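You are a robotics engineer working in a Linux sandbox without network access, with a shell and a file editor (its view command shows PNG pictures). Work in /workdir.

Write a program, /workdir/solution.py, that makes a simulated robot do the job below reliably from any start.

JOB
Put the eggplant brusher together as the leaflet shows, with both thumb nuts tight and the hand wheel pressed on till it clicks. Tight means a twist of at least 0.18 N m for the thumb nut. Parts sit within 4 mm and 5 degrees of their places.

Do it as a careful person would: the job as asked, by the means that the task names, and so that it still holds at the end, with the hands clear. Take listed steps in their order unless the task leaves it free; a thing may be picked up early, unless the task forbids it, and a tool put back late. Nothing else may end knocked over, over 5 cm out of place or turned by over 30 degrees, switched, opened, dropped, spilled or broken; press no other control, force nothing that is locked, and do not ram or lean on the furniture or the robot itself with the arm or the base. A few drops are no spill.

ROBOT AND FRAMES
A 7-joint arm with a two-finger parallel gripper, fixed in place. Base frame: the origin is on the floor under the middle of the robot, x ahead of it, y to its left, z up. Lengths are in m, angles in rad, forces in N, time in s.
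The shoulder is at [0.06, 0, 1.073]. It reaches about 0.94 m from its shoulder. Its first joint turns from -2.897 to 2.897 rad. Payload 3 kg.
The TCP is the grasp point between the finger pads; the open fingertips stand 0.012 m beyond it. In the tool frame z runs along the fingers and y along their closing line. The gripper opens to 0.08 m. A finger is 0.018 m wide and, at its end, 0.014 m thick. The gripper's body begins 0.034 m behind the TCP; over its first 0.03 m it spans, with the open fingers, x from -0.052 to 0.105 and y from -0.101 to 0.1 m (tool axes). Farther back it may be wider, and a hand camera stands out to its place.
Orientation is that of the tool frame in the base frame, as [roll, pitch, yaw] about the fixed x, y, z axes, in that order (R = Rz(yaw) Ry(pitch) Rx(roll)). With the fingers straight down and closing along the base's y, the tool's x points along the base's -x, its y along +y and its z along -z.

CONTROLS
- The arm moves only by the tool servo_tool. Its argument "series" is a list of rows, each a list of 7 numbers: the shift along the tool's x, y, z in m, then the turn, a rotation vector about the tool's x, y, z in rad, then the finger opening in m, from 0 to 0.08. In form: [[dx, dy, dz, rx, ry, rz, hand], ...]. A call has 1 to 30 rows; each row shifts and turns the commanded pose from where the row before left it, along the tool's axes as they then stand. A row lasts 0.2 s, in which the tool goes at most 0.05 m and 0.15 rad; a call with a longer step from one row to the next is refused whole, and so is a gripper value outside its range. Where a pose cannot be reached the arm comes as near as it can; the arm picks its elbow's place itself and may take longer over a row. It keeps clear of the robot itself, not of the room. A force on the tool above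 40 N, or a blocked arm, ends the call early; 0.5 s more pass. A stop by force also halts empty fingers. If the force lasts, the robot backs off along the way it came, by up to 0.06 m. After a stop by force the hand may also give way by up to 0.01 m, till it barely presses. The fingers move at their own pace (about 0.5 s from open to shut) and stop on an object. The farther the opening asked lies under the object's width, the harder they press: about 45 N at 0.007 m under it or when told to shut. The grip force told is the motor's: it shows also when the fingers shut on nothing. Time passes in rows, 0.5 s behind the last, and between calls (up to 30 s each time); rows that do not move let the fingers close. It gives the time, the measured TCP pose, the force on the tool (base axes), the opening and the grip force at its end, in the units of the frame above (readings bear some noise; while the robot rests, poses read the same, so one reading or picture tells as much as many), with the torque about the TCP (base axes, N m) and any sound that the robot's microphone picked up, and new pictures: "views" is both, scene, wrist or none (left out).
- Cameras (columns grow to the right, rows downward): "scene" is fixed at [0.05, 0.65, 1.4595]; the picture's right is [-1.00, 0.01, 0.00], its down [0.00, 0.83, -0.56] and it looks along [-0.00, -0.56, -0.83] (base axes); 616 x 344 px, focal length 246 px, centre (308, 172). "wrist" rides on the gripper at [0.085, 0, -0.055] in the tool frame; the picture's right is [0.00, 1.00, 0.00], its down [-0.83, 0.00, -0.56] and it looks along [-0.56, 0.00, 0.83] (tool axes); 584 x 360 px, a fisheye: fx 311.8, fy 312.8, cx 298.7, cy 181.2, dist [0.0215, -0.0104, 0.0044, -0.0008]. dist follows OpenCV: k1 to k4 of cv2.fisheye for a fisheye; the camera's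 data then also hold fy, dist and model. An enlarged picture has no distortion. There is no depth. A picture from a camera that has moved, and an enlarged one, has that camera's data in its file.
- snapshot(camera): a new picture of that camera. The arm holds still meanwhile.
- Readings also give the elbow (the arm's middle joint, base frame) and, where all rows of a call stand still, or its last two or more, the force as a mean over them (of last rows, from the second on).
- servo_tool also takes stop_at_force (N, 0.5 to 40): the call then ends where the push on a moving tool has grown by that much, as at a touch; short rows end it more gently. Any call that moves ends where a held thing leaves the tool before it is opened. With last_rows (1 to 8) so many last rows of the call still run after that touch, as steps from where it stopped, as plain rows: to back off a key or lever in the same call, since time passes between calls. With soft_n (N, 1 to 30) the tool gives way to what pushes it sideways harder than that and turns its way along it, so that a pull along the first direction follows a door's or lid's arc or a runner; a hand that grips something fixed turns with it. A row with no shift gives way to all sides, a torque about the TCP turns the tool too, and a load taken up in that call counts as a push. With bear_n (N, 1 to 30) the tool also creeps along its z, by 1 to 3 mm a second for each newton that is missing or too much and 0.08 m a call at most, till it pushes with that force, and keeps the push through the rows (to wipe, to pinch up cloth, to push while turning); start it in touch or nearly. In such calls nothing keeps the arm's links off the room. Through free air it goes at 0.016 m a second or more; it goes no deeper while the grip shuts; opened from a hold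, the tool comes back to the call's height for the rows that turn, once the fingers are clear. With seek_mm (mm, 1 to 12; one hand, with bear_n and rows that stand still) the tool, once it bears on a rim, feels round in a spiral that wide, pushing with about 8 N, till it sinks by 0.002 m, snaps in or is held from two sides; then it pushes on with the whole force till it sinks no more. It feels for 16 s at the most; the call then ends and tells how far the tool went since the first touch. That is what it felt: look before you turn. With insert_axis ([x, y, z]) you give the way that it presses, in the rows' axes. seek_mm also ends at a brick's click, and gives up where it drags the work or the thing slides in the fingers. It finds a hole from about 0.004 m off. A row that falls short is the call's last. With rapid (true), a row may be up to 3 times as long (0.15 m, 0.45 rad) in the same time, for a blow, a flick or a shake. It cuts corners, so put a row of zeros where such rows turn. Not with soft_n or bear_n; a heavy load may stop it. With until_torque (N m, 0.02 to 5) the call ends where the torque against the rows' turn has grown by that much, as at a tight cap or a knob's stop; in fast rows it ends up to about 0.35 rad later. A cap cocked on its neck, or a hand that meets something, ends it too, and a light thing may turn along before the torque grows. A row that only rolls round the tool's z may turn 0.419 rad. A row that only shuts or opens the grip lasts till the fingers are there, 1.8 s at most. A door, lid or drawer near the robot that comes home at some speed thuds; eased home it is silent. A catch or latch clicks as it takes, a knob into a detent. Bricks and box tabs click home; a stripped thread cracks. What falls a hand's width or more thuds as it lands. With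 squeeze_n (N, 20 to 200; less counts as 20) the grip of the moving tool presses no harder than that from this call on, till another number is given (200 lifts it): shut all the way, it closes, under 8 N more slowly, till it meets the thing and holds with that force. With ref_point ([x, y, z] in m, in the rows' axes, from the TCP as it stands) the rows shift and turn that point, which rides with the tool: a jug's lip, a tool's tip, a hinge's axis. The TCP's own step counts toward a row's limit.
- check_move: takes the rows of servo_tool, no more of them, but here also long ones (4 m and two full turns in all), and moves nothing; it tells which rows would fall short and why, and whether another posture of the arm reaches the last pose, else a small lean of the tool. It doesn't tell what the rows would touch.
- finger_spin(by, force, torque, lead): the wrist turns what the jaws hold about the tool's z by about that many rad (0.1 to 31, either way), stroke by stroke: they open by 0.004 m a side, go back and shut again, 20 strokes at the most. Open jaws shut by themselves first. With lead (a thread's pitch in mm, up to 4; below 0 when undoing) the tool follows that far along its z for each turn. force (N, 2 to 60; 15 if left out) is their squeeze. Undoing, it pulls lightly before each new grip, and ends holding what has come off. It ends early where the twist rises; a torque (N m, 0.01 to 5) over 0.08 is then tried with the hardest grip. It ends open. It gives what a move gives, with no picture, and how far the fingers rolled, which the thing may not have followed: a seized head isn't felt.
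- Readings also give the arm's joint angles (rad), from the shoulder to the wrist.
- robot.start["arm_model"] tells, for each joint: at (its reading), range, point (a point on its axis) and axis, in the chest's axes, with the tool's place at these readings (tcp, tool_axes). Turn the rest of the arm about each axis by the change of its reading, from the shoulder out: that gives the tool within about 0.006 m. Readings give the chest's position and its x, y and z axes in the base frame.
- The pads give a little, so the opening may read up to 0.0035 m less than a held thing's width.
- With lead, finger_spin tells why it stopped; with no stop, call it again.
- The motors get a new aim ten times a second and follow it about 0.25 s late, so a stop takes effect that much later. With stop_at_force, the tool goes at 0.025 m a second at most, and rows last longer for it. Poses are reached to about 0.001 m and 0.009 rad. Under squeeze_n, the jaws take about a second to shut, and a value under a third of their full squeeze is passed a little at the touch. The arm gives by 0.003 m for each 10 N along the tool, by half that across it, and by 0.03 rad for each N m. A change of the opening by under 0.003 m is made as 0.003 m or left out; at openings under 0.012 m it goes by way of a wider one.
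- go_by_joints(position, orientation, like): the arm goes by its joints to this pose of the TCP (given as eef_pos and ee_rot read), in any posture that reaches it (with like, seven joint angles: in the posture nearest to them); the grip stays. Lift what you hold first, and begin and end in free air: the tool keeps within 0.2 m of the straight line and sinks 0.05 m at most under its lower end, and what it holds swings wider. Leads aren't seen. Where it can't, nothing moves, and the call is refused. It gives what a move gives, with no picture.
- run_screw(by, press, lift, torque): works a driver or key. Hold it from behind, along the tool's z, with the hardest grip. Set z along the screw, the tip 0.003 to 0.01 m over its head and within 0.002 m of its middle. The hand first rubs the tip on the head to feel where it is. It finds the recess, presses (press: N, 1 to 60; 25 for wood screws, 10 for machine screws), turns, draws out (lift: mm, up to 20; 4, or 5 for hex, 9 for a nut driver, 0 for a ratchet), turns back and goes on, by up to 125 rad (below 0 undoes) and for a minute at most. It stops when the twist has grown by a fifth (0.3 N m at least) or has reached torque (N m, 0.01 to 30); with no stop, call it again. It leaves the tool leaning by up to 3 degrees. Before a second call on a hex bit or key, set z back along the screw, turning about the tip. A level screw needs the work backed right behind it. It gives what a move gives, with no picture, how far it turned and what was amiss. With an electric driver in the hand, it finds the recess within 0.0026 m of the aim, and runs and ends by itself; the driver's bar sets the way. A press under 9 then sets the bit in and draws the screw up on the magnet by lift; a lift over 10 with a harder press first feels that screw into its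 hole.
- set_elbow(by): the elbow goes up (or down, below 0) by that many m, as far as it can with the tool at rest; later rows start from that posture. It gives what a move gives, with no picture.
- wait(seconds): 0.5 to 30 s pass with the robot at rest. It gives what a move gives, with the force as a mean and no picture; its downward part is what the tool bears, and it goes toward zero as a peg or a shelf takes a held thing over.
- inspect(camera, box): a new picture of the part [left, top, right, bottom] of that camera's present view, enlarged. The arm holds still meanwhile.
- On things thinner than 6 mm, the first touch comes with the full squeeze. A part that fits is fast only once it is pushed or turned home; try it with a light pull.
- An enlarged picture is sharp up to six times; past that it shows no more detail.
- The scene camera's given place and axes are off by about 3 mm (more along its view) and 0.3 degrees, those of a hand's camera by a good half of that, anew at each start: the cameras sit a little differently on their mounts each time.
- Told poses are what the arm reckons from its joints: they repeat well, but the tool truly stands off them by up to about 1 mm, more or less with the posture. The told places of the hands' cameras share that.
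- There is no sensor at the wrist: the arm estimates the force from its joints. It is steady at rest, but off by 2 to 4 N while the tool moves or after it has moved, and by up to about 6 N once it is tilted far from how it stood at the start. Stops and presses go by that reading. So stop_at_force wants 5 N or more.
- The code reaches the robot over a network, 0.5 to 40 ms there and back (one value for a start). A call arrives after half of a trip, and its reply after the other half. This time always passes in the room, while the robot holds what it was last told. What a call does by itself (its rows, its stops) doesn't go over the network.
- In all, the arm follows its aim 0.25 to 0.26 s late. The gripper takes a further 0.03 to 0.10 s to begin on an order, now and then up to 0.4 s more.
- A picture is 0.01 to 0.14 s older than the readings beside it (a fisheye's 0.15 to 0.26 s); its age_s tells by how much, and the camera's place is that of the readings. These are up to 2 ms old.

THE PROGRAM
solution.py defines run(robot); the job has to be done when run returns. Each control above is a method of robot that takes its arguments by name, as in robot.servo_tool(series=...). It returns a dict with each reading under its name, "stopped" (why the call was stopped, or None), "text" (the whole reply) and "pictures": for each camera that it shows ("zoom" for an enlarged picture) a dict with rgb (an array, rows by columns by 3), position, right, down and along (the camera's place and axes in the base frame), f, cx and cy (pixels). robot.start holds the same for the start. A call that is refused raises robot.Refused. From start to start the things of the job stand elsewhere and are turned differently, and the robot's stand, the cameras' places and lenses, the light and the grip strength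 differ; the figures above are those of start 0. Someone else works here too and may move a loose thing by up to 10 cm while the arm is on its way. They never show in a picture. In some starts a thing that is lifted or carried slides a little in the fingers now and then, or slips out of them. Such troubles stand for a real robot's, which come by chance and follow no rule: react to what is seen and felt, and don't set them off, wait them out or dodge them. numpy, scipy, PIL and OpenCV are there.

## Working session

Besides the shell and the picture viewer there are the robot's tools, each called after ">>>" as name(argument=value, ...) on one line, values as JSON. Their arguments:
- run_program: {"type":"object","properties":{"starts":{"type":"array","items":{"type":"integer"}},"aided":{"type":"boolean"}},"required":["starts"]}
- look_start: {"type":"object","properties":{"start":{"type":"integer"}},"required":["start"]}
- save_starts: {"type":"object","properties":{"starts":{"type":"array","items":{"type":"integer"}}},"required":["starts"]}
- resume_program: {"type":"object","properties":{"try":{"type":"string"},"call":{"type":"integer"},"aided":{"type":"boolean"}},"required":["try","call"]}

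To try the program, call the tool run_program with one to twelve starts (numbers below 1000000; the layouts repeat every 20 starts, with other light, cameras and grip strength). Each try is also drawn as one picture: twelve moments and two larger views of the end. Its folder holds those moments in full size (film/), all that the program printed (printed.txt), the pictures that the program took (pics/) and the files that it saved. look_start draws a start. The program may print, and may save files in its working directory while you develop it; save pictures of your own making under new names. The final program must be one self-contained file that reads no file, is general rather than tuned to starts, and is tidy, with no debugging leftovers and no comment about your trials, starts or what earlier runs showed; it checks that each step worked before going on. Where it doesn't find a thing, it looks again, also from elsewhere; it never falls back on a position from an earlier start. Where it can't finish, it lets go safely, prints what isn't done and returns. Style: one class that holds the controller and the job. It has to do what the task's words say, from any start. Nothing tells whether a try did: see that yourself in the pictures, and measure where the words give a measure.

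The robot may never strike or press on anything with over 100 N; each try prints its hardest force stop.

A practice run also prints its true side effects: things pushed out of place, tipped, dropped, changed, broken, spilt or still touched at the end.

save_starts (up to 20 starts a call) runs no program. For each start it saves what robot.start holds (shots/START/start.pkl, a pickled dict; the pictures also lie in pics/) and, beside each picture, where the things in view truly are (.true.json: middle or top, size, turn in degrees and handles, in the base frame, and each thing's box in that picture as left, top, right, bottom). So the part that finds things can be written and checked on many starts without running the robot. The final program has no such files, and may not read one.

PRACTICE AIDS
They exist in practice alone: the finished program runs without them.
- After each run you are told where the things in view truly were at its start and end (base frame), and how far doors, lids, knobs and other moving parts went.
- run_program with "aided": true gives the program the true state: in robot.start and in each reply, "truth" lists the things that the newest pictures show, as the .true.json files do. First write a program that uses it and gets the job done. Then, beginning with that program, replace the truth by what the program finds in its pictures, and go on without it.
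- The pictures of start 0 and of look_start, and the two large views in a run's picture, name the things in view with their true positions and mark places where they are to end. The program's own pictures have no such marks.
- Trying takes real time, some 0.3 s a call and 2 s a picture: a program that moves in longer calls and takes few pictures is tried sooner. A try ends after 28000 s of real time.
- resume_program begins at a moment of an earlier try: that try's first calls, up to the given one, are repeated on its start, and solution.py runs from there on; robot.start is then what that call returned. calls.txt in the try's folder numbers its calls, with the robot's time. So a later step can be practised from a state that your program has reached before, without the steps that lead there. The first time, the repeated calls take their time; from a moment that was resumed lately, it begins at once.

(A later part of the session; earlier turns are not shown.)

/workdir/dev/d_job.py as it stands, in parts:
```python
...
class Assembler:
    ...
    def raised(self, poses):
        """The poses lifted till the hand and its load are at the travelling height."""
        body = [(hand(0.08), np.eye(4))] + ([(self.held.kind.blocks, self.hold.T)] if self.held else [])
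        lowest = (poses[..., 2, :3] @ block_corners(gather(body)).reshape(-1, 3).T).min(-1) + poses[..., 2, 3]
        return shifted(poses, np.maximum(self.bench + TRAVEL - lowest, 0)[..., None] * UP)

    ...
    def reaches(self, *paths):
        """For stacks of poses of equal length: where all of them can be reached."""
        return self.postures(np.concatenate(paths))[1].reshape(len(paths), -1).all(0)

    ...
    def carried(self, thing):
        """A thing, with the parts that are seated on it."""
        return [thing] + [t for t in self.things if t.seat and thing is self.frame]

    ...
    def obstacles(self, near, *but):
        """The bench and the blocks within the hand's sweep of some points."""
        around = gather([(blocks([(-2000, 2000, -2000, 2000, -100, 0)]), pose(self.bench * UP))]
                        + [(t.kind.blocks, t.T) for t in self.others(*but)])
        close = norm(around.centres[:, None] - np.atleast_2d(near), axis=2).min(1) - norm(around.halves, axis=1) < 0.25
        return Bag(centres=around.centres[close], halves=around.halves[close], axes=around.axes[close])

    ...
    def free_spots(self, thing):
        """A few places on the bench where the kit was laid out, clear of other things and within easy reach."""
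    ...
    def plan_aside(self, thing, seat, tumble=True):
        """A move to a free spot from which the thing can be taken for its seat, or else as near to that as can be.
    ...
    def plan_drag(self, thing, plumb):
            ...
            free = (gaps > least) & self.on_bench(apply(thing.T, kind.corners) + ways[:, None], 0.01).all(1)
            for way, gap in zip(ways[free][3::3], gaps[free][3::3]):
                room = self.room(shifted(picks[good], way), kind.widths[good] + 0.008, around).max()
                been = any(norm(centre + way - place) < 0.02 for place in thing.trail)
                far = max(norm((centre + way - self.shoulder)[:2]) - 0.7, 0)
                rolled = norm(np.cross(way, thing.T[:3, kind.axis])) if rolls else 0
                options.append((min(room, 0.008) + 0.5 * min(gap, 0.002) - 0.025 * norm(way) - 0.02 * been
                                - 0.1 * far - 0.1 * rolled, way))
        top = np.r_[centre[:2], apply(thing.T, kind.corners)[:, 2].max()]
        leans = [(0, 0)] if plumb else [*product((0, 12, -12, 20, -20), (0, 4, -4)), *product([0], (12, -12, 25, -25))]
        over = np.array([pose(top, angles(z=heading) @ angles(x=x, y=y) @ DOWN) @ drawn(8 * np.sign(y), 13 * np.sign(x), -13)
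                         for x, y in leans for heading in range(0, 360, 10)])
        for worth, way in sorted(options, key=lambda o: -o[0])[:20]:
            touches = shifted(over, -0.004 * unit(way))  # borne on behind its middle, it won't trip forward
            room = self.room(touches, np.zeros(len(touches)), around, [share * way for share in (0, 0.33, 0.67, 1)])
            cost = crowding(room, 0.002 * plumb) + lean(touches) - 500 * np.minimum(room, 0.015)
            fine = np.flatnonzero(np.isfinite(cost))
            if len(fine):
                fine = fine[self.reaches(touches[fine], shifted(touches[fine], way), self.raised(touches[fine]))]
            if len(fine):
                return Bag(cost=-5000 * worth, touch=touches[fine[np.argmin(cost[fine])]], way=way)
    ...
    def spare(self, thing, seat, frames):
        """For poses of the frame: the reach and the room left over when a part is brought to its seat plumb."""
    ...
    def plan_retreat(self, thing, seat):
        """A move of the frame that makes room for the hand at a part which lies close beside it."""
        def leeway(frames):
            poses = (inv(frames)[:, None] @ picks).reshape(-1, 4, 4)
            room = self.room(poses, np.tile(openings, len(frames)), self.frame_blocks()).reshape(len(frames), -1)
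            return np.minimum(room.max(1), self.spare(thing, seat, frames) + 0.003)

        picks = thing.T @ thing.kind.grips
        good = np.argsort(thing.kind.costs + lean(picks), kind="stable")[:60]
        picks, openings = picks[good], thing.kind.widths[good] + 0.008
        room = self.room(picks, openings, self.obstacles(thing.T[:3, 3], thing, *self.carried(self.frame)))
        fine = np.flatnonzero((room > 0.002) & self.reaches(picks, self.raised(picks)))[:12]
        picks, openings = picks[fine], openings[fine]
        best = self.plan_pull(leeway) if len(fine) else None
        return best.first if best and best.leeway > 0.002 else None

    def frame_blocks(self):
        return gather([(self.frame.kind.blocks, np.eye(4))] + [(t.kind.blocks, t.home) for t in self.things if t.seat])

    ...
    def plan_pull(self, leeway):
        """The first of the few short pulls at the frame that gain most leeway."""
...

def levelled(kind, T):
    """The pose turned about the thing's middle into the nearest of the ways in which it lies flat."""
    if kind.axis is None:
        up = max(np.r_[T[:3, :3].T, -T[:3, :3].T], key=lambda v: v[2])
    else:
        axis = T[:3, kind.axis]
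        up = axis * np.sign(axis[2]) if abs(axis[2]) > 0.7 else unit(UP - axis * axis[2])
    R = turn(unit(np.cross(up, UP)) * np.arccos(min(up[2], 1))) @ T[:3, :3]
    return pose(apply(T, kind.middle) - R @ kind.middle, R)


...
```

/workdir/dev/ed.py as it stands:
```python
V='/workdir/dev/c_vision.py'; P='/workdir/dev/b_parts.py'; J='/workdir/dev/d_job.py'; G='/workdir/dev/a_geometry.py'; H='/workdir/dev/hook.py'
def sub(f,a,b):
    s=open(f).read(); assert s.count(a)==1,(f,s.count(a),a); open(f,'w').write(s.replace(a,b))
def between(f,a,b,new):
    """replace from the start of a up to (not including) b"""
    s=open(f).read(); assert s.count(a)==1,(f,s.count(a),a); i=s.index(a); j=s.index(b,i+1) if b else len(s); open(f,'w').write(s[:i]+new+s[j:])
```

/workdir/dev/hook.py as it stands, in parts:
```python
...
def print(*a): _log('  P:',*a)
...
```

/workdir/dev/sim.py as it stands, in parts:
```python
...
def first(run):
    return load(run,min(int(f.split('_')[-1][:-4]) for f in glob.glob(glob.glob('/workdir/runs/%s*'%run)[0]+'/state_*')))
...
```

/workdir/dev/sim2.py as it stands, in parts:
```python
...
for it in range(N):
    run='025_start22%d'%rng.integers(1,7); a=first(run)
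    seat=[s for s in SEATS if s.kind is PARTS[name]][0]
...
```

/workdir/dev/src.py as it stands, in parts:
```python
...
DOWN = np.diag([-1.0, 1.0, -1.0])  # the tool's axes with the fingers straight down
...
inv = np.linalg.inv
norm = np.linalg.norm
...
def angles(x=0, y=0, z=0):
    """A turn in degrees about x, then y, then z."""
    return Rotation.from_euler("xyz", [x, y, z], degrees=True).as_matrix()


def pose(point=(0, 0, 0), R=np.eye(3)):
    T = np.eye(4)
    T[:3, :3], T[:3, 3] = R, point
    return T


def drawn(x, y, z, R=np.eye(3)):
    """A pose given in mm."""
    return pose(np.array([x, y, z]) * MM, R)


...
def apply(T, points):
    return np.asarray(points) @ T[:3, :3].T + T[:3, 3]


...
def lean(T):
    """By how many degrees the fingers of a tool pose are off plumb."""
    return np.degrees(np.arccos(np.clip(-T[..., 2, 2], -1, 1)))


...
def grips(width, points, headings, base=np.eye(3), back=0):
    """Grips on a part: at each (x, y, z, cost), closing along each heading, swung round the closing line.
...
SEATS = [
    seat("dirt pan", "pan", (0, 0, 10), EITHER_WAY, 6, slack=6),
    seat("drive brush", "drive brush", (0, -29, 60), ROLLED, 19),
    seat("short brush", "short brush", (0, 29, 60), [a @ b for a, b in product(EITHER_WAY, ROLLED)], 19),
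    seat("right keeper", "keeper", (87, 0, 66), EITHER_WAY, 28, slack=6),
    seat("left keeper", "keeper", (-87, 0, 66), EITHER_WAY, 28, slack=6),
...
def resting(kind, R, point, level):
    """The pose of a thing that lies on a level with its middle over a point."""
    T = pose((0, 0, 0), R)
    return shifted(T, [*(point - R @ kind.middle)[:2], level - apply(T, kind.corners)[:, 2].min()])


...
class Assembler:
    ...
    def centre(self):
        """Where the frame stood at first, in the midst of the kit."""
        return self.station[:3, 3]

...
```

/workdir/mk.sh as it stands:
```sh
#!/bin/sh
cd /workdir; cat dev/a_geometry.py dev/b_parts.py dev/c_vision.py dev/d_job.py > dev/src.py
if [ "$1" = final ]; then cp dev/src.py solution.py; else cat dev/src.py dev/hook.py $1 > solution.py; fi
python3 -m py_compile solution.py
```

View /workdir/v/a.png

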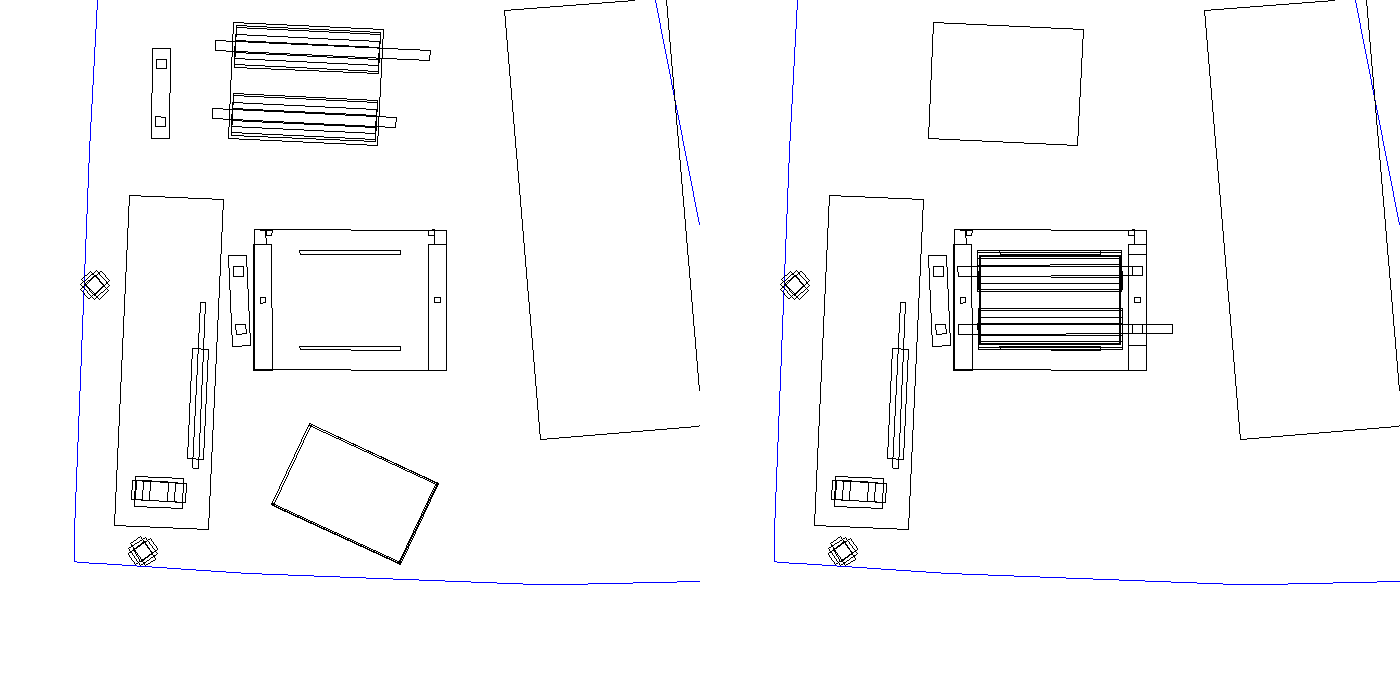

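```bash
cd /workdir && cat > /tmp/e.py <<'E'
exec(open('/workdir/dev/ed.py').read())
between(J,'''        top = np.r_[centre[:2]''','''        for worth, way in sorted(options''','''        over = fingertips_on(thing, [(0, 0)] if plumb else [*product((0, 12, -12, 20, -20), (0, 4, -4)),
                                                            *product([0], (12, -12, 25, -25))])
''')
between(J,'''        """A move of the frame that makes room for the hand at a part''','''    def frame_blocks''','''        """A move of the frame that makes room for the hand to grip a part beside it, or else to drag it."""
        def leeway(frames):
            poses = (inv(frames)[:, None] @ tools[fine]).reshape(-1, 4, 4)
            room = self.room(poses, np.tile(openings[fine], len(frames)), self.frame_blocks()).reshape(len(frames), -1)
            return np.minimum(room.max(1), self.spare(thing, seat, frames) + 0.003)

        kind, around = thing.kind, self.obstacles(thing.T[:3, 3], thing, *self.carried(self.frame))
        good = np.argsort(kind.costs + lean(thing.T @ kind.grips), kind="stable")[:60]
        over = fingertips_on(thing, [(0, 0)])
        for tools, openings in ((thing.T @ kind.grips[good], kind.widths[good] + 0.008), (over, np.zeros(len(over)))):
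            fine = np.flatnonzero((self.room(tools, openings, around) > 0.002) & self.reaches(tools, self.raised(tools)))
            best = self.plan_pull(leeway) if len(fine) else None
            if best and best.leeway > 0.002:
                return best.first
        return None

''')
sub(J,'''def levelled(kind, T):''','''def fingertips_on(thing, leans):
    """Tool poses all round with the shut fingertips on top of a thing, leaning by pairs of angles."""
    top = np.r_[apply(thing.T, thing.kind.middle)[:2], apply(thing.T, thing.kind.corners)[:, 2].max()]
    return np.array([pose(top, angles(z=heading) @ angles(x=x, y=y) @ DOWN) @ drawn(8 * np.sign(y), 13 * np.sign(x), -13)
                     for x, y in leans for heading in range(0, 360, 10)])


def levelled(kind, T):''')
sub(J,'''self.reaches(tools, self.raised(tools)))
            best =''','''self.reaches(tools, self.raised(tools)))
            fine = fine[:12]
            best =''')
E
python3 /tmp/e.py; export OMP_NUM_THREADS=1 OPENBLAS_NUM_THREADS=1; python3 dev/sim3.py 90 2 | cut -c1-200;  sed -i "s/run='025_start22%d'%rng.integers(1,7)/run=RUNS[rng.integers(20)]/; s#^exec(open('/workdir/dev/sim.py').read().split(\"if __name__\")\[0\])#exec(open('/workdir/dev/sim3.py').read().rsplit('if __name__',1)[0])#" dev/sim2.py; (timeout 520 python3 dev/sim2.py 1 keeper 60 > /tmp/a.txt 2>&1 & timeout 520 python3 dev/sim2.py 2 nut 60 > /tmp/b.txt 2>&1; wait); cut -c1-200 /tmp/a.txt /tmp/b.txt
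```

```text
90 2 r0.580 moved 31/4 ['left keeper(t0): shift[51. 23.]/7 drag110/-15 ok19', 'hand wheel(t0): shift[-27.   0.]/-10 ok16']
278 rest 4 [-144.   46.] yaw 158 r 0.64 drag35/-4 aside464 aside426 aside426 STUCK
275 rest 3 [ -81. -178.] yaw -81 r 0.45 drag20/-28 aside420 aside420 aside420 STUCK
289 rest 2 [ 161. -124.] yaw -168 r 0.81 drag65/0 aside420 aside251 aside164 STUCK
273 rest 4 [194. -59.] yaw 167 r 0.69 drag65/3 aside420 aside420 aside420 STUCK
276 rest 2 [211.  30.] yaw -171 r 0.73 aside420 aside420 aside420 aside420 STUCK
286 rest 4 [ -10. -116.] yaw 148 r 0.55 drag35/-21 aside420 aside420 aside420 STUCK
279 rest 4 [-107.   85.] yaw 51 r 0.70 shift[ 30. -40.]/10 aside426 aside420 aside259 ok63
276 rest 2 [ -68. -148.] yaw -173 r 0.56 drag35/-26 aside420 aside420 aside420 STUCK
251 rest 2 [ 64. 100.] yaw 1 r 0.78 drag50/19 aside420 aside248 aside66 STUCK
keeper [ 0 10 21 12  8  9]
276 rest 2 [-159.  -27.] yaw -173 r 0.70 aside420 aside420 aside259 aside99 STUCK
288 rest 2 [34. 87.] yaw 37 r 0.82 STUCK
283 rest 1 [-108.   91.] yaw -7 r 0.85 STUCK
273 rest 2 [ -32. -146.] yaw 162 r 0.56 aside418 aside420 aside263 aside99 STUCK
284 rest 1 [-222.   22.] yaw -85 r 0.82 drag95/43 drag50/29 aside171 aside99 STUCK
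288 rest 2 [ 105. -110.] yaw -50 r 0.62 shift[ 4. 13.]/9 drag50/1 aside420 aside259 aside99 STUCK
282 rest 1 [  37. -110.] yaw 32 r 0.49 shift[51. 23.]/7 shift[48. 11.]/-13 aside233 aside124 ok0
281 rest 2 [162. -67.] yaw 95 r 0.73 drag50/10 aside422 aside259 aside109 STUCK
nut [ 0 12 12 18 12  5  1]
```

```bash
cd /workdir && ./mk.sh && python3 -m py_compile solution.py && grep -n "fingertips_on" dev/d_job.py && sed -n '/    def serves/,/    def plan_drag/p' dev/d_job.py; cat dev/sim2.py | head -3 | cut -c1-200; grep -n "MOST_LEAN =" dev/*.py
```

```text
655:        over = fingertips_on(thing, [(0, 0)] if plumb else [*product((0, 12, -12, 20, -20), (0, 4, -4)),
699:        over = fingertips_on(thing, [(0, 0)])
1116:def fingertips_on(thing, leans):
    def serves(self, thing, T, seat):
        """Whether a thing could be taken for its seat if it lay at a pose."""
        truth = thing.T, self.held
        thing.T, self.held = T, None
        plan = self.plan_seat(thing, seat)
        thing.T, self.held = truth
        return plan is not None

    def plan_aside(self, thing, seat, tumble=True):
        """A move to a free spot from which the thing can be taken for its seat, or else as near to that as can be.

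        tumble: a thing that lies the right way up may be laid down in another way.
        """
        kind = thing.kind
        now = levelled(kind, self.tool @ self.hold.T if thing is self.held else thing.T)[:3, :3]
        homes = seat.poses[:1] if kind.axis != 0 else seat.poses[::len(seat.poses) // 7 + 1]
        rests = kind.rests[:1] if favour(kind, now) and not tumble else kind.rests[:2]
        ways = [(150.0 * j, R @ home[:3, :3]) for j, R in enumerate(rests) for home in homes]
        choices = list(product(enumerate(self.free_spots(thing)), ways + [(400.0, now)],
                               range(0, 360, 30 if kind.axis == 0 else 15)))
        if not choices:
            return None
        goals = np.array([resting(kind, angles(z=yaw) @ R, spot, self.bench) for (_, spot), (_, R), yaw in choices])
        costs = np.array([8 * i + cost for (i, _), (cost, _), _ in choices])
        plans = [self.plan(thing, goals, costs, 0.02 * UP)]
        while plans[-1] and costs[plans[-1].index] < 150 and len(plans) < 12:
            goal = plans[-1].goal
            if self.serves(thing, goal, seat):
                return plans[-1]
            costs[[norm((T - goal)[:3, 3]) < 0.02 and attitude_gap(kind, T, goal) < 5 for T in goals]] = np.inf
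            plans.append(self.plan(thing, goals, costs, 0.02 * UP))
        if len(plans) > 1:
            return plans[len(thing.trail) % (len(plans) - 1)]
        if not plans[0] or not kind.steady:
            return plans[0]
        plans += [self.plan(thing, goals, costs + 30, 0.02 * UP, tip=tip) for tip in (kind.steady, -kind.steady)]
        best = min(filter(None, plans), key=lambda plan: plan.cost)
        best.goal = shifted(best.goal, (self.bench - apply(best.goal, kind.corners)[:, 2].min()) * UP)
        return best

    def plan_drag(self, thing, plumb):
exec(open('/workdir/dev/sim3.py').read().rsplit('if __name__',1)[0])
rng=np.random.default_rng(int(sys.argv[1])); name=sys.argv[2]; N=int(sys.argv[3]); fails=[]; res=[]
RESTS={'keeper':[np.eye(3),np.eye(3),angles(y=90),angles(y=-90),angles(y=180)],'nut':[np.eye(3),angles(y=90),angles(y=180)],'wheel':[np.eye(3),angles(y=90),angles(y=-90)],'short brush':[np.eye(3)],'dr
dev/a_geometry.py:17:MOST_LEAN = 62  # degrees by which the fingers may be off plumb
dev/src.py:17:MOST_LEAN = 62  # degrees by which the fingers may be off plumb
```

```bash
cd /workdir && cat > /tmp/w.py <<'E'
exec(open('/workdir/dev/sim3.py').read().rsplit("if __name__",1)[0])
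for run in ('035_start276','036_start286'):
    a=first(run); seat=SEATS[3]
    for s in SEATS[:3]:
        t=[t for t in a.things if t.kind is s.kind and not t.seat][0]; t.seat,t.home=s,max(s.poses,key=lambda T:T[2,2])
    t,o=[t for t in a.things if t.name=='keeper']; o.T=None
    spots=a.free_spots(t); print(run,[ (np.round(apply(inv(a.frame.T),p)[:2]*1000),round(norm((p-a.shoulder)[:2]),2)) for p in spots])
    for rest in (angles(y=90),angles(y=180)):
        out=[]
        for yaw in range(0,360,45):
            t.T=resting(t.kind,angles(z=yaw)@rest,spots[0],a.bench); p=a.plan_aside(t,seat); out.append(p and round(p.cost))
        print(out)
E
export OMP_NUM_THREADS=1; time timeout 500 python3 /tmp/w.py
```

```text
035_start276 [(array([-216., -216.]), np.float64(0.56)), (array([-105., -194.]), np.float64(0.53)), (array([178., -23.]), np.float64(0.67))]
[248, 420, 249, 248, 251, 248, 270, 420]
[270, 420, 259, 262, 259, 259, 420, 420]
036_start286 [(array([225., -87.]), np.float64(0.67)), (array([226., -30.]), np.float64(0.72)), (array([169., -58.]), np.float64(0.66))]
[420, 420, 420, 248, 251, 251, 251, 420]
[420, 299, 265, 259, 259, 259, 259, 420]
real	0m13.113s
user	0m12.608s
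sys	0m0.280s
```

```bash
cd /workdir && wc -l dev/*_*.py && sed -n 1,420p dev/d_job.py
```

```text
   171 dev/a_geometry.py
   200 dev/b_parts.py
   446 dev/c_vision.py
  1140 dev/d_job.py
    22 dev/x_collect.py
    16 dev/x_drag.py
    13 dev/x_slow.py
    12 dev/x_spin.py
    11 dev/x_turn.py
  2031 total

# ---------------------------------------------------------------- the controller and the job

USUAL_BENCH = 0.74  # only where the search begins; the height is then measured
TRAVEL = 0.15  # the hand and its load cross the bench this high
ELBOW_BEND = 0.74  # the elbow is never asked to stretch straighter than this
RESERVE = 0.004  # reach kept in hand, since a part never sits in the fingers quite as planned
TRIES = 6
PITCH = 1.0  # mm, of the studs
TWIST = 0.3  # N m, safely above what counts as tight
FRAME_DRAG = 0.095  # the radius at which the bench's friction acts on the frame


class Setback(Exception):
    """A step went wrong in a way that a new look and another try may mend."""


class Assembler:
    def __init__(self, robot):
        self.robot = robot
        self.state = robot.start
        self.aim = self.tool
        self.opening = min(self.state["finger_gap"], 0.08)
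        self.arm = robot.start["arm_model"]
        self.chest = np.array(robot.start["chest position"])
        self.shoulder = self.chest + self.arm["point"][1]
        self.lens = robot.start["pictures"]["wrist"]
        axes = np.array([self.lens["right"], self.lens["down"], self.lens["along"]]).T
        self.camera = inv(self.tool) @ pose(self.lens["position"], turn(turn_vector(axes)))
        self.facing = np.degrees(np.arctan2(*(self.tool[:3, 3] - self.shoulder)[1::-1]))
        self.mount = np.eye(4)
        self.gains = None
        self.bench = USUAL_BENCH
        self.centre = None  # where the frame stood at first, in the midst of the kit
        self.station = None  # where the robot last left the frame
        self.outline = None
        self.things = [Bag(name=name, kind=PARTS[name], T=None, seat=None, home=None, dropped=False, trail=[],
                           missed=[]) for name in KIT]
        self.frame, self.guard, self.board = self.things[:3]
        self.leaflet = Bag(name="leaflet", kind=LEAFLET, T=None)
        self.fixtures = []
        self.area = None
        self.tries = 0
        self.held = None
        self.hold = None
        self.clicked = False

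    # ------------------------------------------------------------ moving the arm

    @property
    def tool(self):
        return pose(self.state["eef_pos"], Rotation.from_euler("xyz", self.state["ee_rot"]).as_matrix())

    def call(self, control, **arguments):
        self.state = getattr(self.robot, control)(**arguments)
        self.clicked |= any(sound in str(self.state.get("heard")) for sound in ("snap", "click"))
        if self.held and self.state["finger_gap"] < self.hold.gap - min(0.004, 0.6 * self.hold.gap):
            self.aim = self.tool
            self.lose_hold()
        return self.state["stopped"]

    def lose_hold(self):
        thing, self.held = self.held, None
        thing.T, thing.dropped = None, True
        raise Setback(f"the {thing.name} slipped out of the fingers")

    def follow(self, targets, step=0.04, **options):
        """Moves the tool straight from pose to pose; tells why it stopped, if it did."""
        path = []
        for start, target in zip([self.aim, *targets], targets):
            way, swing = target[:3, 3] - start[:3, 3], turn_vector(start[:3, :3].T @ target[:3, :3])
            count = int(max(norm(way) / step, norm(swing) / 0.13)) + 1
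            path += [blend(start, target, (i + 1) / count) for i in range(count)]
        for first in range(0, len(path), 30):
            rows = []
            for T in path[first:first + 30]:
                change = inv(self.aim) @ T
                row = np.round(np.r_[change[:3, 3], turn_vector(change[:3, :3])], 4)
                self.aim = self.aim @ pose(row[:3], turn(row[3:]))
                rows.append(row.tolist() + [self.opening])
            stopped = self.call("servo_tool", series=rows, **options)
            if stopped:
                self.aim = self.tool
                return stopped
        return None

    def glide(self, target, **options):
        """Moves the tool straight to a pose; tells whether it got there without a stop."""
        start = self.aim
        stopped = self.follow([target], **options)
        if stopped and "row's line" in stopped:
            way = target[:3, 3] - start[:3, 3]
            self.aim = blend(start, target, (self.tool[:3, 3] - start[:3, 3]) @ way / max(way @ way, 1e-9))
        return not stopped

    def move(self, target, **options):
        if not self.glide(target, **options):
            raise Setback("the hand was stopped on its way")
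        if norm(self.tool[:3, 3] - target[:3, 3]) > 0.012:
            self.aim = self.tool
            raise Setback("the hand fell short of its aim")

    def creep(self, target):
        """A move close to things, which ends at a touch."""
        self.move(target, step=0.005, stop_at_force=9)

    def settle(self):
        """Lets the arm come to rest in free air; if it stands off its aim, the next move makes up for that."""
        self.call("wait", seconds=0.5)
        if norm(self.tool[:3, 3] - self.aim[:3, 3]) > 0.8 * MM:
            self.aim = pose(self.tool[:3, 3], self.aim[:3, :3])
        if norm(turn_vector(self.tool[:3, :3].T @ self.aim[:3, :3])) > 0.012:
            self.aim = pose(self.aim[:3, 3], self.tool[:3, :3])

    def set_opening(self, opening):
        self.opening = float(np.clip(opening, 0, 0.08))
        for _ in range(2):
            self.call("servo_tool", series=[[0, 0, 0, 0, 0, 0, self.opening]] * 2)
            if abs(self.state["finger_gap"] - self.opening) < 0.003 or not opening and self.state["finger_force"] > 15:
                break

    def raised(self, poses):
        """The poses lifted till the hand and its load are at the travelling height."""
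        body = [(hand(0.08), np.eye(4))] + ([(self.held.kind.blocks, self.hold.T)] if self.held else [])
        lowest = (poses[..., 2, :3] @ block_corners(gather(body)).reshape(-1, 3).T).min(-1) + poses[..., 2, 3]
        return shifted(poses, np.maximum(self.bench + TRAVEL - lowest, 0)[..., None] * UP)

    def climb(self, start):
        """The way from a pose up to the travelling height; at full stretch the arm draws in as it goes."""
        above = self.raised(start)
        if self.reaches(above[None])[0]:
            return [above]
        inward = unit((self.shoulder - start[:3, 3]) * (1, 1, 0))
        rungs = np.array([[shifted(blend(start, above, share), back * inward) for back in np.arange(0, 0.1, 0.006)]
                          for share in (0.25, 0.5, 0.75, 1)])
        fine = self.reaches(rungs.reshape(-1, 4, 4)).reshape(4, -1)
        return list(rungs[range(4), fine.argmax(1)])

    def rise(self):
        if self.raised(self.aim)[2, 3] > self.aim[2, 3] + 0.003:
            for T in self.climb(self.aim):
                self.move(T)

    def travel(self, target):
        """Up, across by the joints, and down to a pose."""
        self.rise()
        *below, above = self.climb(target)
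        joints, _ = self.postures(above[None])
        try:
            stopped = self.call("go_by_joints", position=above[:3, 3].tolist(), like=joints[0].tolist(),
                                orientation=Rotation.from_matrix(above[:3, :3]).as_euler("xyz").tolist())
            self.aim = self.tool
        except self.robot.Refused:
            stopped = not self.glide(above)
        if stopped:
            raise Setback("the arm was stopped on its way across")
        if above[2, 3] > target[2, 3] + 0.002:
            for T in below[::-1] + [target]:
                self.move(T)

    def carry(self, target):
        """Takes the held thing straight across till it hovers over a pose, no higher than the things below call for."""
        joints, goal = np.array(self.state["joint angles"]), self.postures(target[None])[0][0]
        way = target[:3, 3] - self.aim[:3, 3]
        shares = np.linspace(0, 1, 3 + int(max(norm(way) / 0.015, np.abs(goal - joints).max() / 0.12)))[:, None]
        path = self.kinematics(joints + shares * (goal - joints))[0]
        path[:, :3, 3] = self.aim[:3, 3] + shares * (way + 0.025 * UP)
        path[0], path[-1] = self.aim, shifted(target, 0.025 * UP)
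        around = self.obstacles(path[:, :3, 3])
        lifts = np.zeros(len(path))
        for lift in np.arange(0, 0.2, 0.01):
            poses = shifted(path, lift * UP)
            lifts[(clearance(poses, hand(self.hold.gap), around) < 0.012)
                  | (clearance(poses @ self.hold.T, self.held.kind.blocks, around) < 0.012)] = lift + 0.01
        lifts = np.minimum(np.maximum.accumulate(np.r_[lifts[1:], 0].clip(lifts)),
                           np.maximum.accumulate(np.r_[0, lifts[:-1]].clip(lifts)[::-1])[::-1])
        path = shifted(path, lifts[:, None] * UP)
        if not self.reaches(path).all() or self.follow(path):
            self.travel(path[-1])

    def kinematics(self, joints):
        """Tool poses for rows of joint angles, with the joints' axes and points."""
        T = np.tile(pose(self.chest), (len(joints), 1, 1))
        axes, points = [], []
        for i in range(7):
            axis, point = unit(np.array(self.arm["axis"][i])), np.array(self.arm["point"][i])
            axes.append(T[:, :3, :3] @ axis)
            points.append(T[:, :3, :3] @ point + T[:, :3, 3])
            step = np.tile(np.eye(4), (len(joints), 1, 1))
            step[:, :3, :3] = turn((joints[:, i, None] - self.arm["at"][i]) * axis)
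            step[:, :3, 3] = point - step[:, :3, :3] @ point
            T = T @ step
        return T @ pose(self.arm["tcp"], np.array(self.arm["tool_axes"]).T), np.stack(axes, 1), np.stack(points, 1)

    def postures(self, poses):
        """Joint angles with the elbow up for some poses, and which of the poses they reach."""
        low, high = (np.array(self.arm["range"]) + (0.1, -0.1)).T
        low[3] = ELBOW_BEND
        wrist = poses[:, :3, 3] - 0.2 * poses[:, :3, 2] - self.shoulder
        joints = np.tile([0.0, 0.3, 0.0, 1.8, 0.0, 1.0, 0.0], (len(poses), 1))
        joints[:, 0] = np.arctan2(wrist[:, 1], wrist[:, 0])
        middle = (low[6] + high[6]) / 2
        heading = np.arctan2(-poses[:, 0, 1], poses[:, 1, 1])
        joints[:, 6] = (joints[:, 0] - heading - middle + np.pi) % (2 * np.pi) - np.pi + middle
        for _ in range(30):
            T, axes, points = self.kinematics(joints)
            error = np.c_[poses[:, :3, 3] - T[:, :3, 3], 0.3 * turn_vector(poses[:, :3, :3] @ T[:, :3, :3].swapaxes(1, 2))]
            J = np.concatenate([np.cross(axes, T[:, None, :3, 3] - points), 0.3 * axes], 2)
            pull = J @ error[..., None]
            stuck = (joints <= low) & (pull[..., 0] < 0) | (joints >= high) & (pull[..., 0] > 0)
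            damping = np.array([1, 1, 100, 1, 1, 1, 1]) * 1e-4 + stuck
            step = np.linalg.solve(J @ J.swapaxes(1, 2) + damping[:, None] * np.eye(7), pull)[..., 0]
            joints = np.clip(joints + step / np.maximum(np.abs(step).max(1, keepdims=True) / 0.4, 1), low, high)
        fine = norm(error, axis=1) < MM
        deep = fine & (points[:, 5, 2] < self.bench + 0.17)
        if deep.any():
            wrists = np.array([pose(point) for point in points[deep, 5]])
            fine[deep] = clearance(wrists, WRIST, self.obstacles(points[deep, 5])) > 0
        return joints, fine

    def reaches(self, *paths):
        """For stacks of poses of equal length: where all of them can be reached."""
        return self.postures(np.concatenate(paths))[1].reshape(len(paths), -1).all(0)

    # ------------------------------------------------------------ what stands where

    def others(self, *but):
        """The things whose places are known, with the seated ones where the frame now has them."""
        for thing in self.things:
            if thing.seat:
                thing.T = None if self.frame.T is None else self.frame.T @ thing.home
        return [t for t in self.things + self.fixtures + [self.leaflet]
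                if t.T is not None and t is not self.held and not any(t is b for b in but)]

    def carried(self, thing):
        """A thing, with the parts that are seated on it."""
        return [thing] + [t for t in self.things if t.seat and thing is self.frame]

    def beside(self, thing):
        return self.others(*self.carried(thing))

    def obstacles(self, near, *but):
        """The bench and the blocks within the hand's sweep of some points."""
        around = gather([(blocks([(-2000, 2000, -2000, 2000, -100, 0)]), pose(self.bench * UP))]
                        + [(t.kind.blocks, t.T) for t in self.others(*but)])
        close = norm(around.centres[:, None] - np.atleast_2d(near), axis=2).min(1) - norm(around.halves, axis=1) < 0.25
        return Bag(centres=around.centres[close], halves=around.halves[close], axes=around.axes[close])

    def picture(self, point, half):
        """An enlarged picture from where the hand is, reaching about half a width round a point."""
        self.settle()
        x, y, z = apply(inv(self.tool @ self.camera), point)
        pixel = self.lens["f"] * np.arctan2(np.hypot(x, y), z) * unit(np.array([x, y])) + (self.lens["cx"], self.lens["cy"])
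        size = np.array(self.lens["rgb"].shape[1::-1])
        side = np.clip(self.lens["f"] * np.arctan2(half, norm([x, y, z])), 25, size[1] / 2)
        pixel = np.clip(pixel, side, size - side)
        reply = self.robot.inspect(camera="wrist", box=[int(v) for v in np.r_[pixel - side, pixel + side]])
        picture = reply["pictures"]["zoom"]
        if self.gains is None:
            self.gains = white_balance(picture["rgb"])
        if self.gains is None:
            return None
        view = make_view(picture, self.gains, self.mount, gather([(blocks(fingers(self.state["finger_gap"])), self.tool)]))
        self.mark_field(view)
        return view

    def mark_field(self, view):
        """Marks the part of a view where loose things can be: the bench before the leaflet."""
        pixels = np.stack(np.meshgrid(np.arange(0, view.shape[1], 4), np.arange(0, view.shape[0], 4)), -1)
        points = on_level(view, pixels, self.bench + 0.01)
        field = np.ones(pixels.shape[:2], bool) if self.outline is None else self.on_bench(points, -0.01)
        if self.leaflet.T is not None:
            field &= (points - self.leaflet.T[:3, 3]) @ np.cross(UP, self.leaflet.T[:3, 0]) < 0.03
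            field &= ~paint(view.shape, outlines(view, LEAFLET, self.leaflet.T))[::4, ::4]
        view.field = cv2.resize(np.uint8(field), view.shape[::-1]) > 0

    def on_bench(self, points, margin):
        return within(self.outline, points, margin)

    def ground(self, thing):
        """The height of the bench under a thing, or of the board if the thing's middle is over that."""
        if self.board.T is not None:
            slab = apply(self.board.T, self.board.kind.corners)
            if within(hull(slab), apply(thing.T, thing.kind.middle), 0):
                return self.bench + self.board.kind.height
        return self.bench

    def viewpoints(self, points, distance, elevation, count, but=(), start=0):
        """Tool poses that see some points well and from different sides; start turns the first one (degrees)."""
        centre = points.mean(0)
        outward = np.degrees(np.arctan2(*(centre - self.shoulder)[1::-1]))
        options = np.array(list(product(range(-180, 180, 15), (0, 9, -9, 18, -18))), float)
        poses = []
        for heading, steeper in options:
            R = angles(z=outward + heading) @ angles(y=min(elevation + steeper, 88) + 90) @ angles(z=90)
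            poses.append(pose(centre - distance * R[:, 2], R @ angles(x=-5)) @ inv(self.camera))
        poses = np.array(poses)
        around = self.obstacles(centre + 0.1 * UP, *but)
        fine = self.reaches(poses, self.raised(poses)) & (clearance(poses, hand(0.08), around) > 0.025)
        if not fine.any():
            return []
        options, poses = options[fine], poses[fine]
        hidden = [behind_blocks(around, points, (T @ self.camera)[:3, 3]).mean() for T in poses]
        cost = 150 * np.array(hidden) + np.abs(options[:, 1])
        apart = np.abs((options[:, 0] - start - 75 * self.tries + 180) % 360 - 180)
        chosen = [np.argmin(cost + 0.2 * apart)]
        while len(chosen) < count:
            apart = np.abs((options[:, :1] - options[chosen, 0] + 180) % 360 - 180).min(1)
            chosen.append(np.argmin(cost + np.maximum(100 - apart, 0) + 0.1 * np.abs(options[:, 0])))
        return poses[sorted(set(chosen), key=lambda i: options[i, 0])]

    def look(self, points, half, distance, elevation, count=1, **choice):
        points = np.atleast_2d(points)
        views = []
        for T in self.viewpoints(points, distance, elevation, count, **choice):
            self.travel(T)
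            views.append(self.picture(points.mean(0), half))
        return [v for v in views if v]

    def look_at(self, thing, least=0.0):
        """Two close views of a thing from different sides; other ones at each try."""
        self.set_opening(0.08)
        return self.look(apply(thing.T, thing.kind.corners), max(thing.kind.size / 2 + 0.06, least), 0.3,
                         61 - 10 * (self.tries % 2), 2, but=self.carried(thing), start=50)

    def remeasure(self, thing, views, spread):
        others = self.beside(thing)
        maps = [shrink(v, thing.kind, others, apply(thing.T, thing.kind.corners)[:, 2].min()) for v in views]
        return measure(views, maps, thing.kind, thing.T, others, spread)

    def search(self, thing, views, heights, guess=None, least=FOUND):
        """Looks for a thing in the views, at some heights over the bench; it is then known, or not."""
        flat = thing.name in ("frame", "board", "packet")
        find = detect(views, thing.kind, self.beside(thing), self.bench + (0 if flat else heights[0]),
                      LEVEL if flat else LOOSE, (0,) if flat else heights - heights[0], guess, least, thing.dropped,
                      thing.missed if least < SURE else (), self.station if thing is self.frame else None)
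        thing.T = find.T if find and self.on_bench(apply(find.T, thing.kind.middle), -0.01) else None
        return thing.T is not None

    def update(self, views, *but):
        """Checks the loose things that the views show; tells whether one is not where it was."""
        gone = []
        for thing in self.things:
            if thing.T is None or thing.seat or any(thing is b for b in but):
                continue
            centre = apply(thing.T, thing.kind.middle)
            if not any(in_picture(v, project(v, centre), -thing.kind.size / 4 * pixels_per_m(v, centre)) for v in views):
                continue
            fit = self.remeasure(thing, views, STANDING if thing.name in ("frame", "board") else KNOWN)
            if fit.denied:
                gone.append(thing)
            elif fit.seen > 0.4 and fit.score > FOUND:
                thing.T = fit.T
        for thing in gone:
            thing.T = None
        return bool(gone)

    def find_frame(self):
        """Wide looks round the robot, till the frame shows with the bench round it."""
        ring = np.array([angles(z=a)[:, 0] * 0.135 for a in range(0, 360, 10)])
        for swing in (0, 40, -40, 80, -80, 120, -120):
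            outward = angles(z=self.facing + swing + 13 * self.tries)[:, 0]
            self.gains = None
            views = self.look((self.shoulder + 0.62 * outward) * (1, 1, 0) + self.bench * UP, 0.42, 0.62, 68)
            self.chart(views)
            find = detect(views, self.frame.kind, [], self.bench, (20, 20, 20, 0.1, 0.1, 10))
            self.outline = self.gains = None
            if find and find.score > SURE and has_colour(views, "bench", apply(find.T, ring)).mean() > 0.15:
                self.frame.T = find.T
                return views
        raise Setback("the frame is not in sight")

    def calibrate(self):
        """Measures the frame, the bench's height and the camera's mount together, from views all round and a touch."""
        kind = self.frame.kind
        views = self.look(apply(self.frame.T, kind.corners), 0.16, 0.36, 61, 4, but=[self.frame])
        find = detect(views, kind, [], self.frame.T[2, 3], (10, 10, 10, 0.1, 0.1, 10), np.arange(-0.06, 0.061, 0.006))
        if not find:
            self.frame.T = None
            raise Setback("the frame is not where it was")
        T = find.T
        for touched in (False, True):
            self.mount = np.eye(4)
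            for view in views:
                view.T = view.told
            T, quality = fit_edges(views, kind, T, T, (5, 5, 0.01 if touched else 5, 0.01, 0.01, 2), [],
                                   (6, 4, 3, 2, 1.5, 1, 0.7, 0.5, 0.5), self.mount)
            self.frame.T, self.bench = T, T[2, 3]
            if quality < 0.5:
                raise Setback("the views of the frame disagree")
            if not touched:
                T = shifted(T, self.touch_wall() * UP)

    def touch_wall(self):
        """Feels for the top of a wall of the frame; how far above the seen place it is."""
        spots = np.array([self.frame.T @ drawn(x, y, 87, angles(z=z) @ DOWN)
                          for x, y, z in product((87, -87), (-52, 44), (0, 180))])
        spots = spots[self.reaches(spots, self.raised(spots))]
        if not len(spots):
            raise Setback("the frame is out of reach")
        spot = min(spots, key=lambda T: norm(T[:3, 3] - self.shoulder))
        self.set_opening(0)
        self.travel(shifted(spot, 0.04 * UP))
        self.creep(shifted(spot, 0.007 * UP))
        touched = not self.glide(shifted(spot, -0.01 * UP), step=0.001, stop_at_force=6)
        above = self.tool[2, 3] - spot[2, 3]
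        self.rise()
        self.set_opening(0.08)
        if not touched:
            raise Setback("the frame's wall was not felt")
        return above

    def survey(self, wanted=()):
        """Overviews of the bench; finds whatever is not known, with more views while something wanted is missing."""
        self.set_opening(0.08)
        out = unit((self.centre - self.shoulder) * (1, 1, 0))
        rounds = [[(-0.08, -0.2, 0), (-0.08, 0, 0), (-0.08, 0.22, 0)],
                  [(-0.05, -0.12, 90), (-0.05, 0.14, -90)],
                  [(-0.22, -0.3, 0), (-0.22, 0.35, 0), (0.05, -0.38, 0), (0.05, 0.42, 0)]]
        views = []
```

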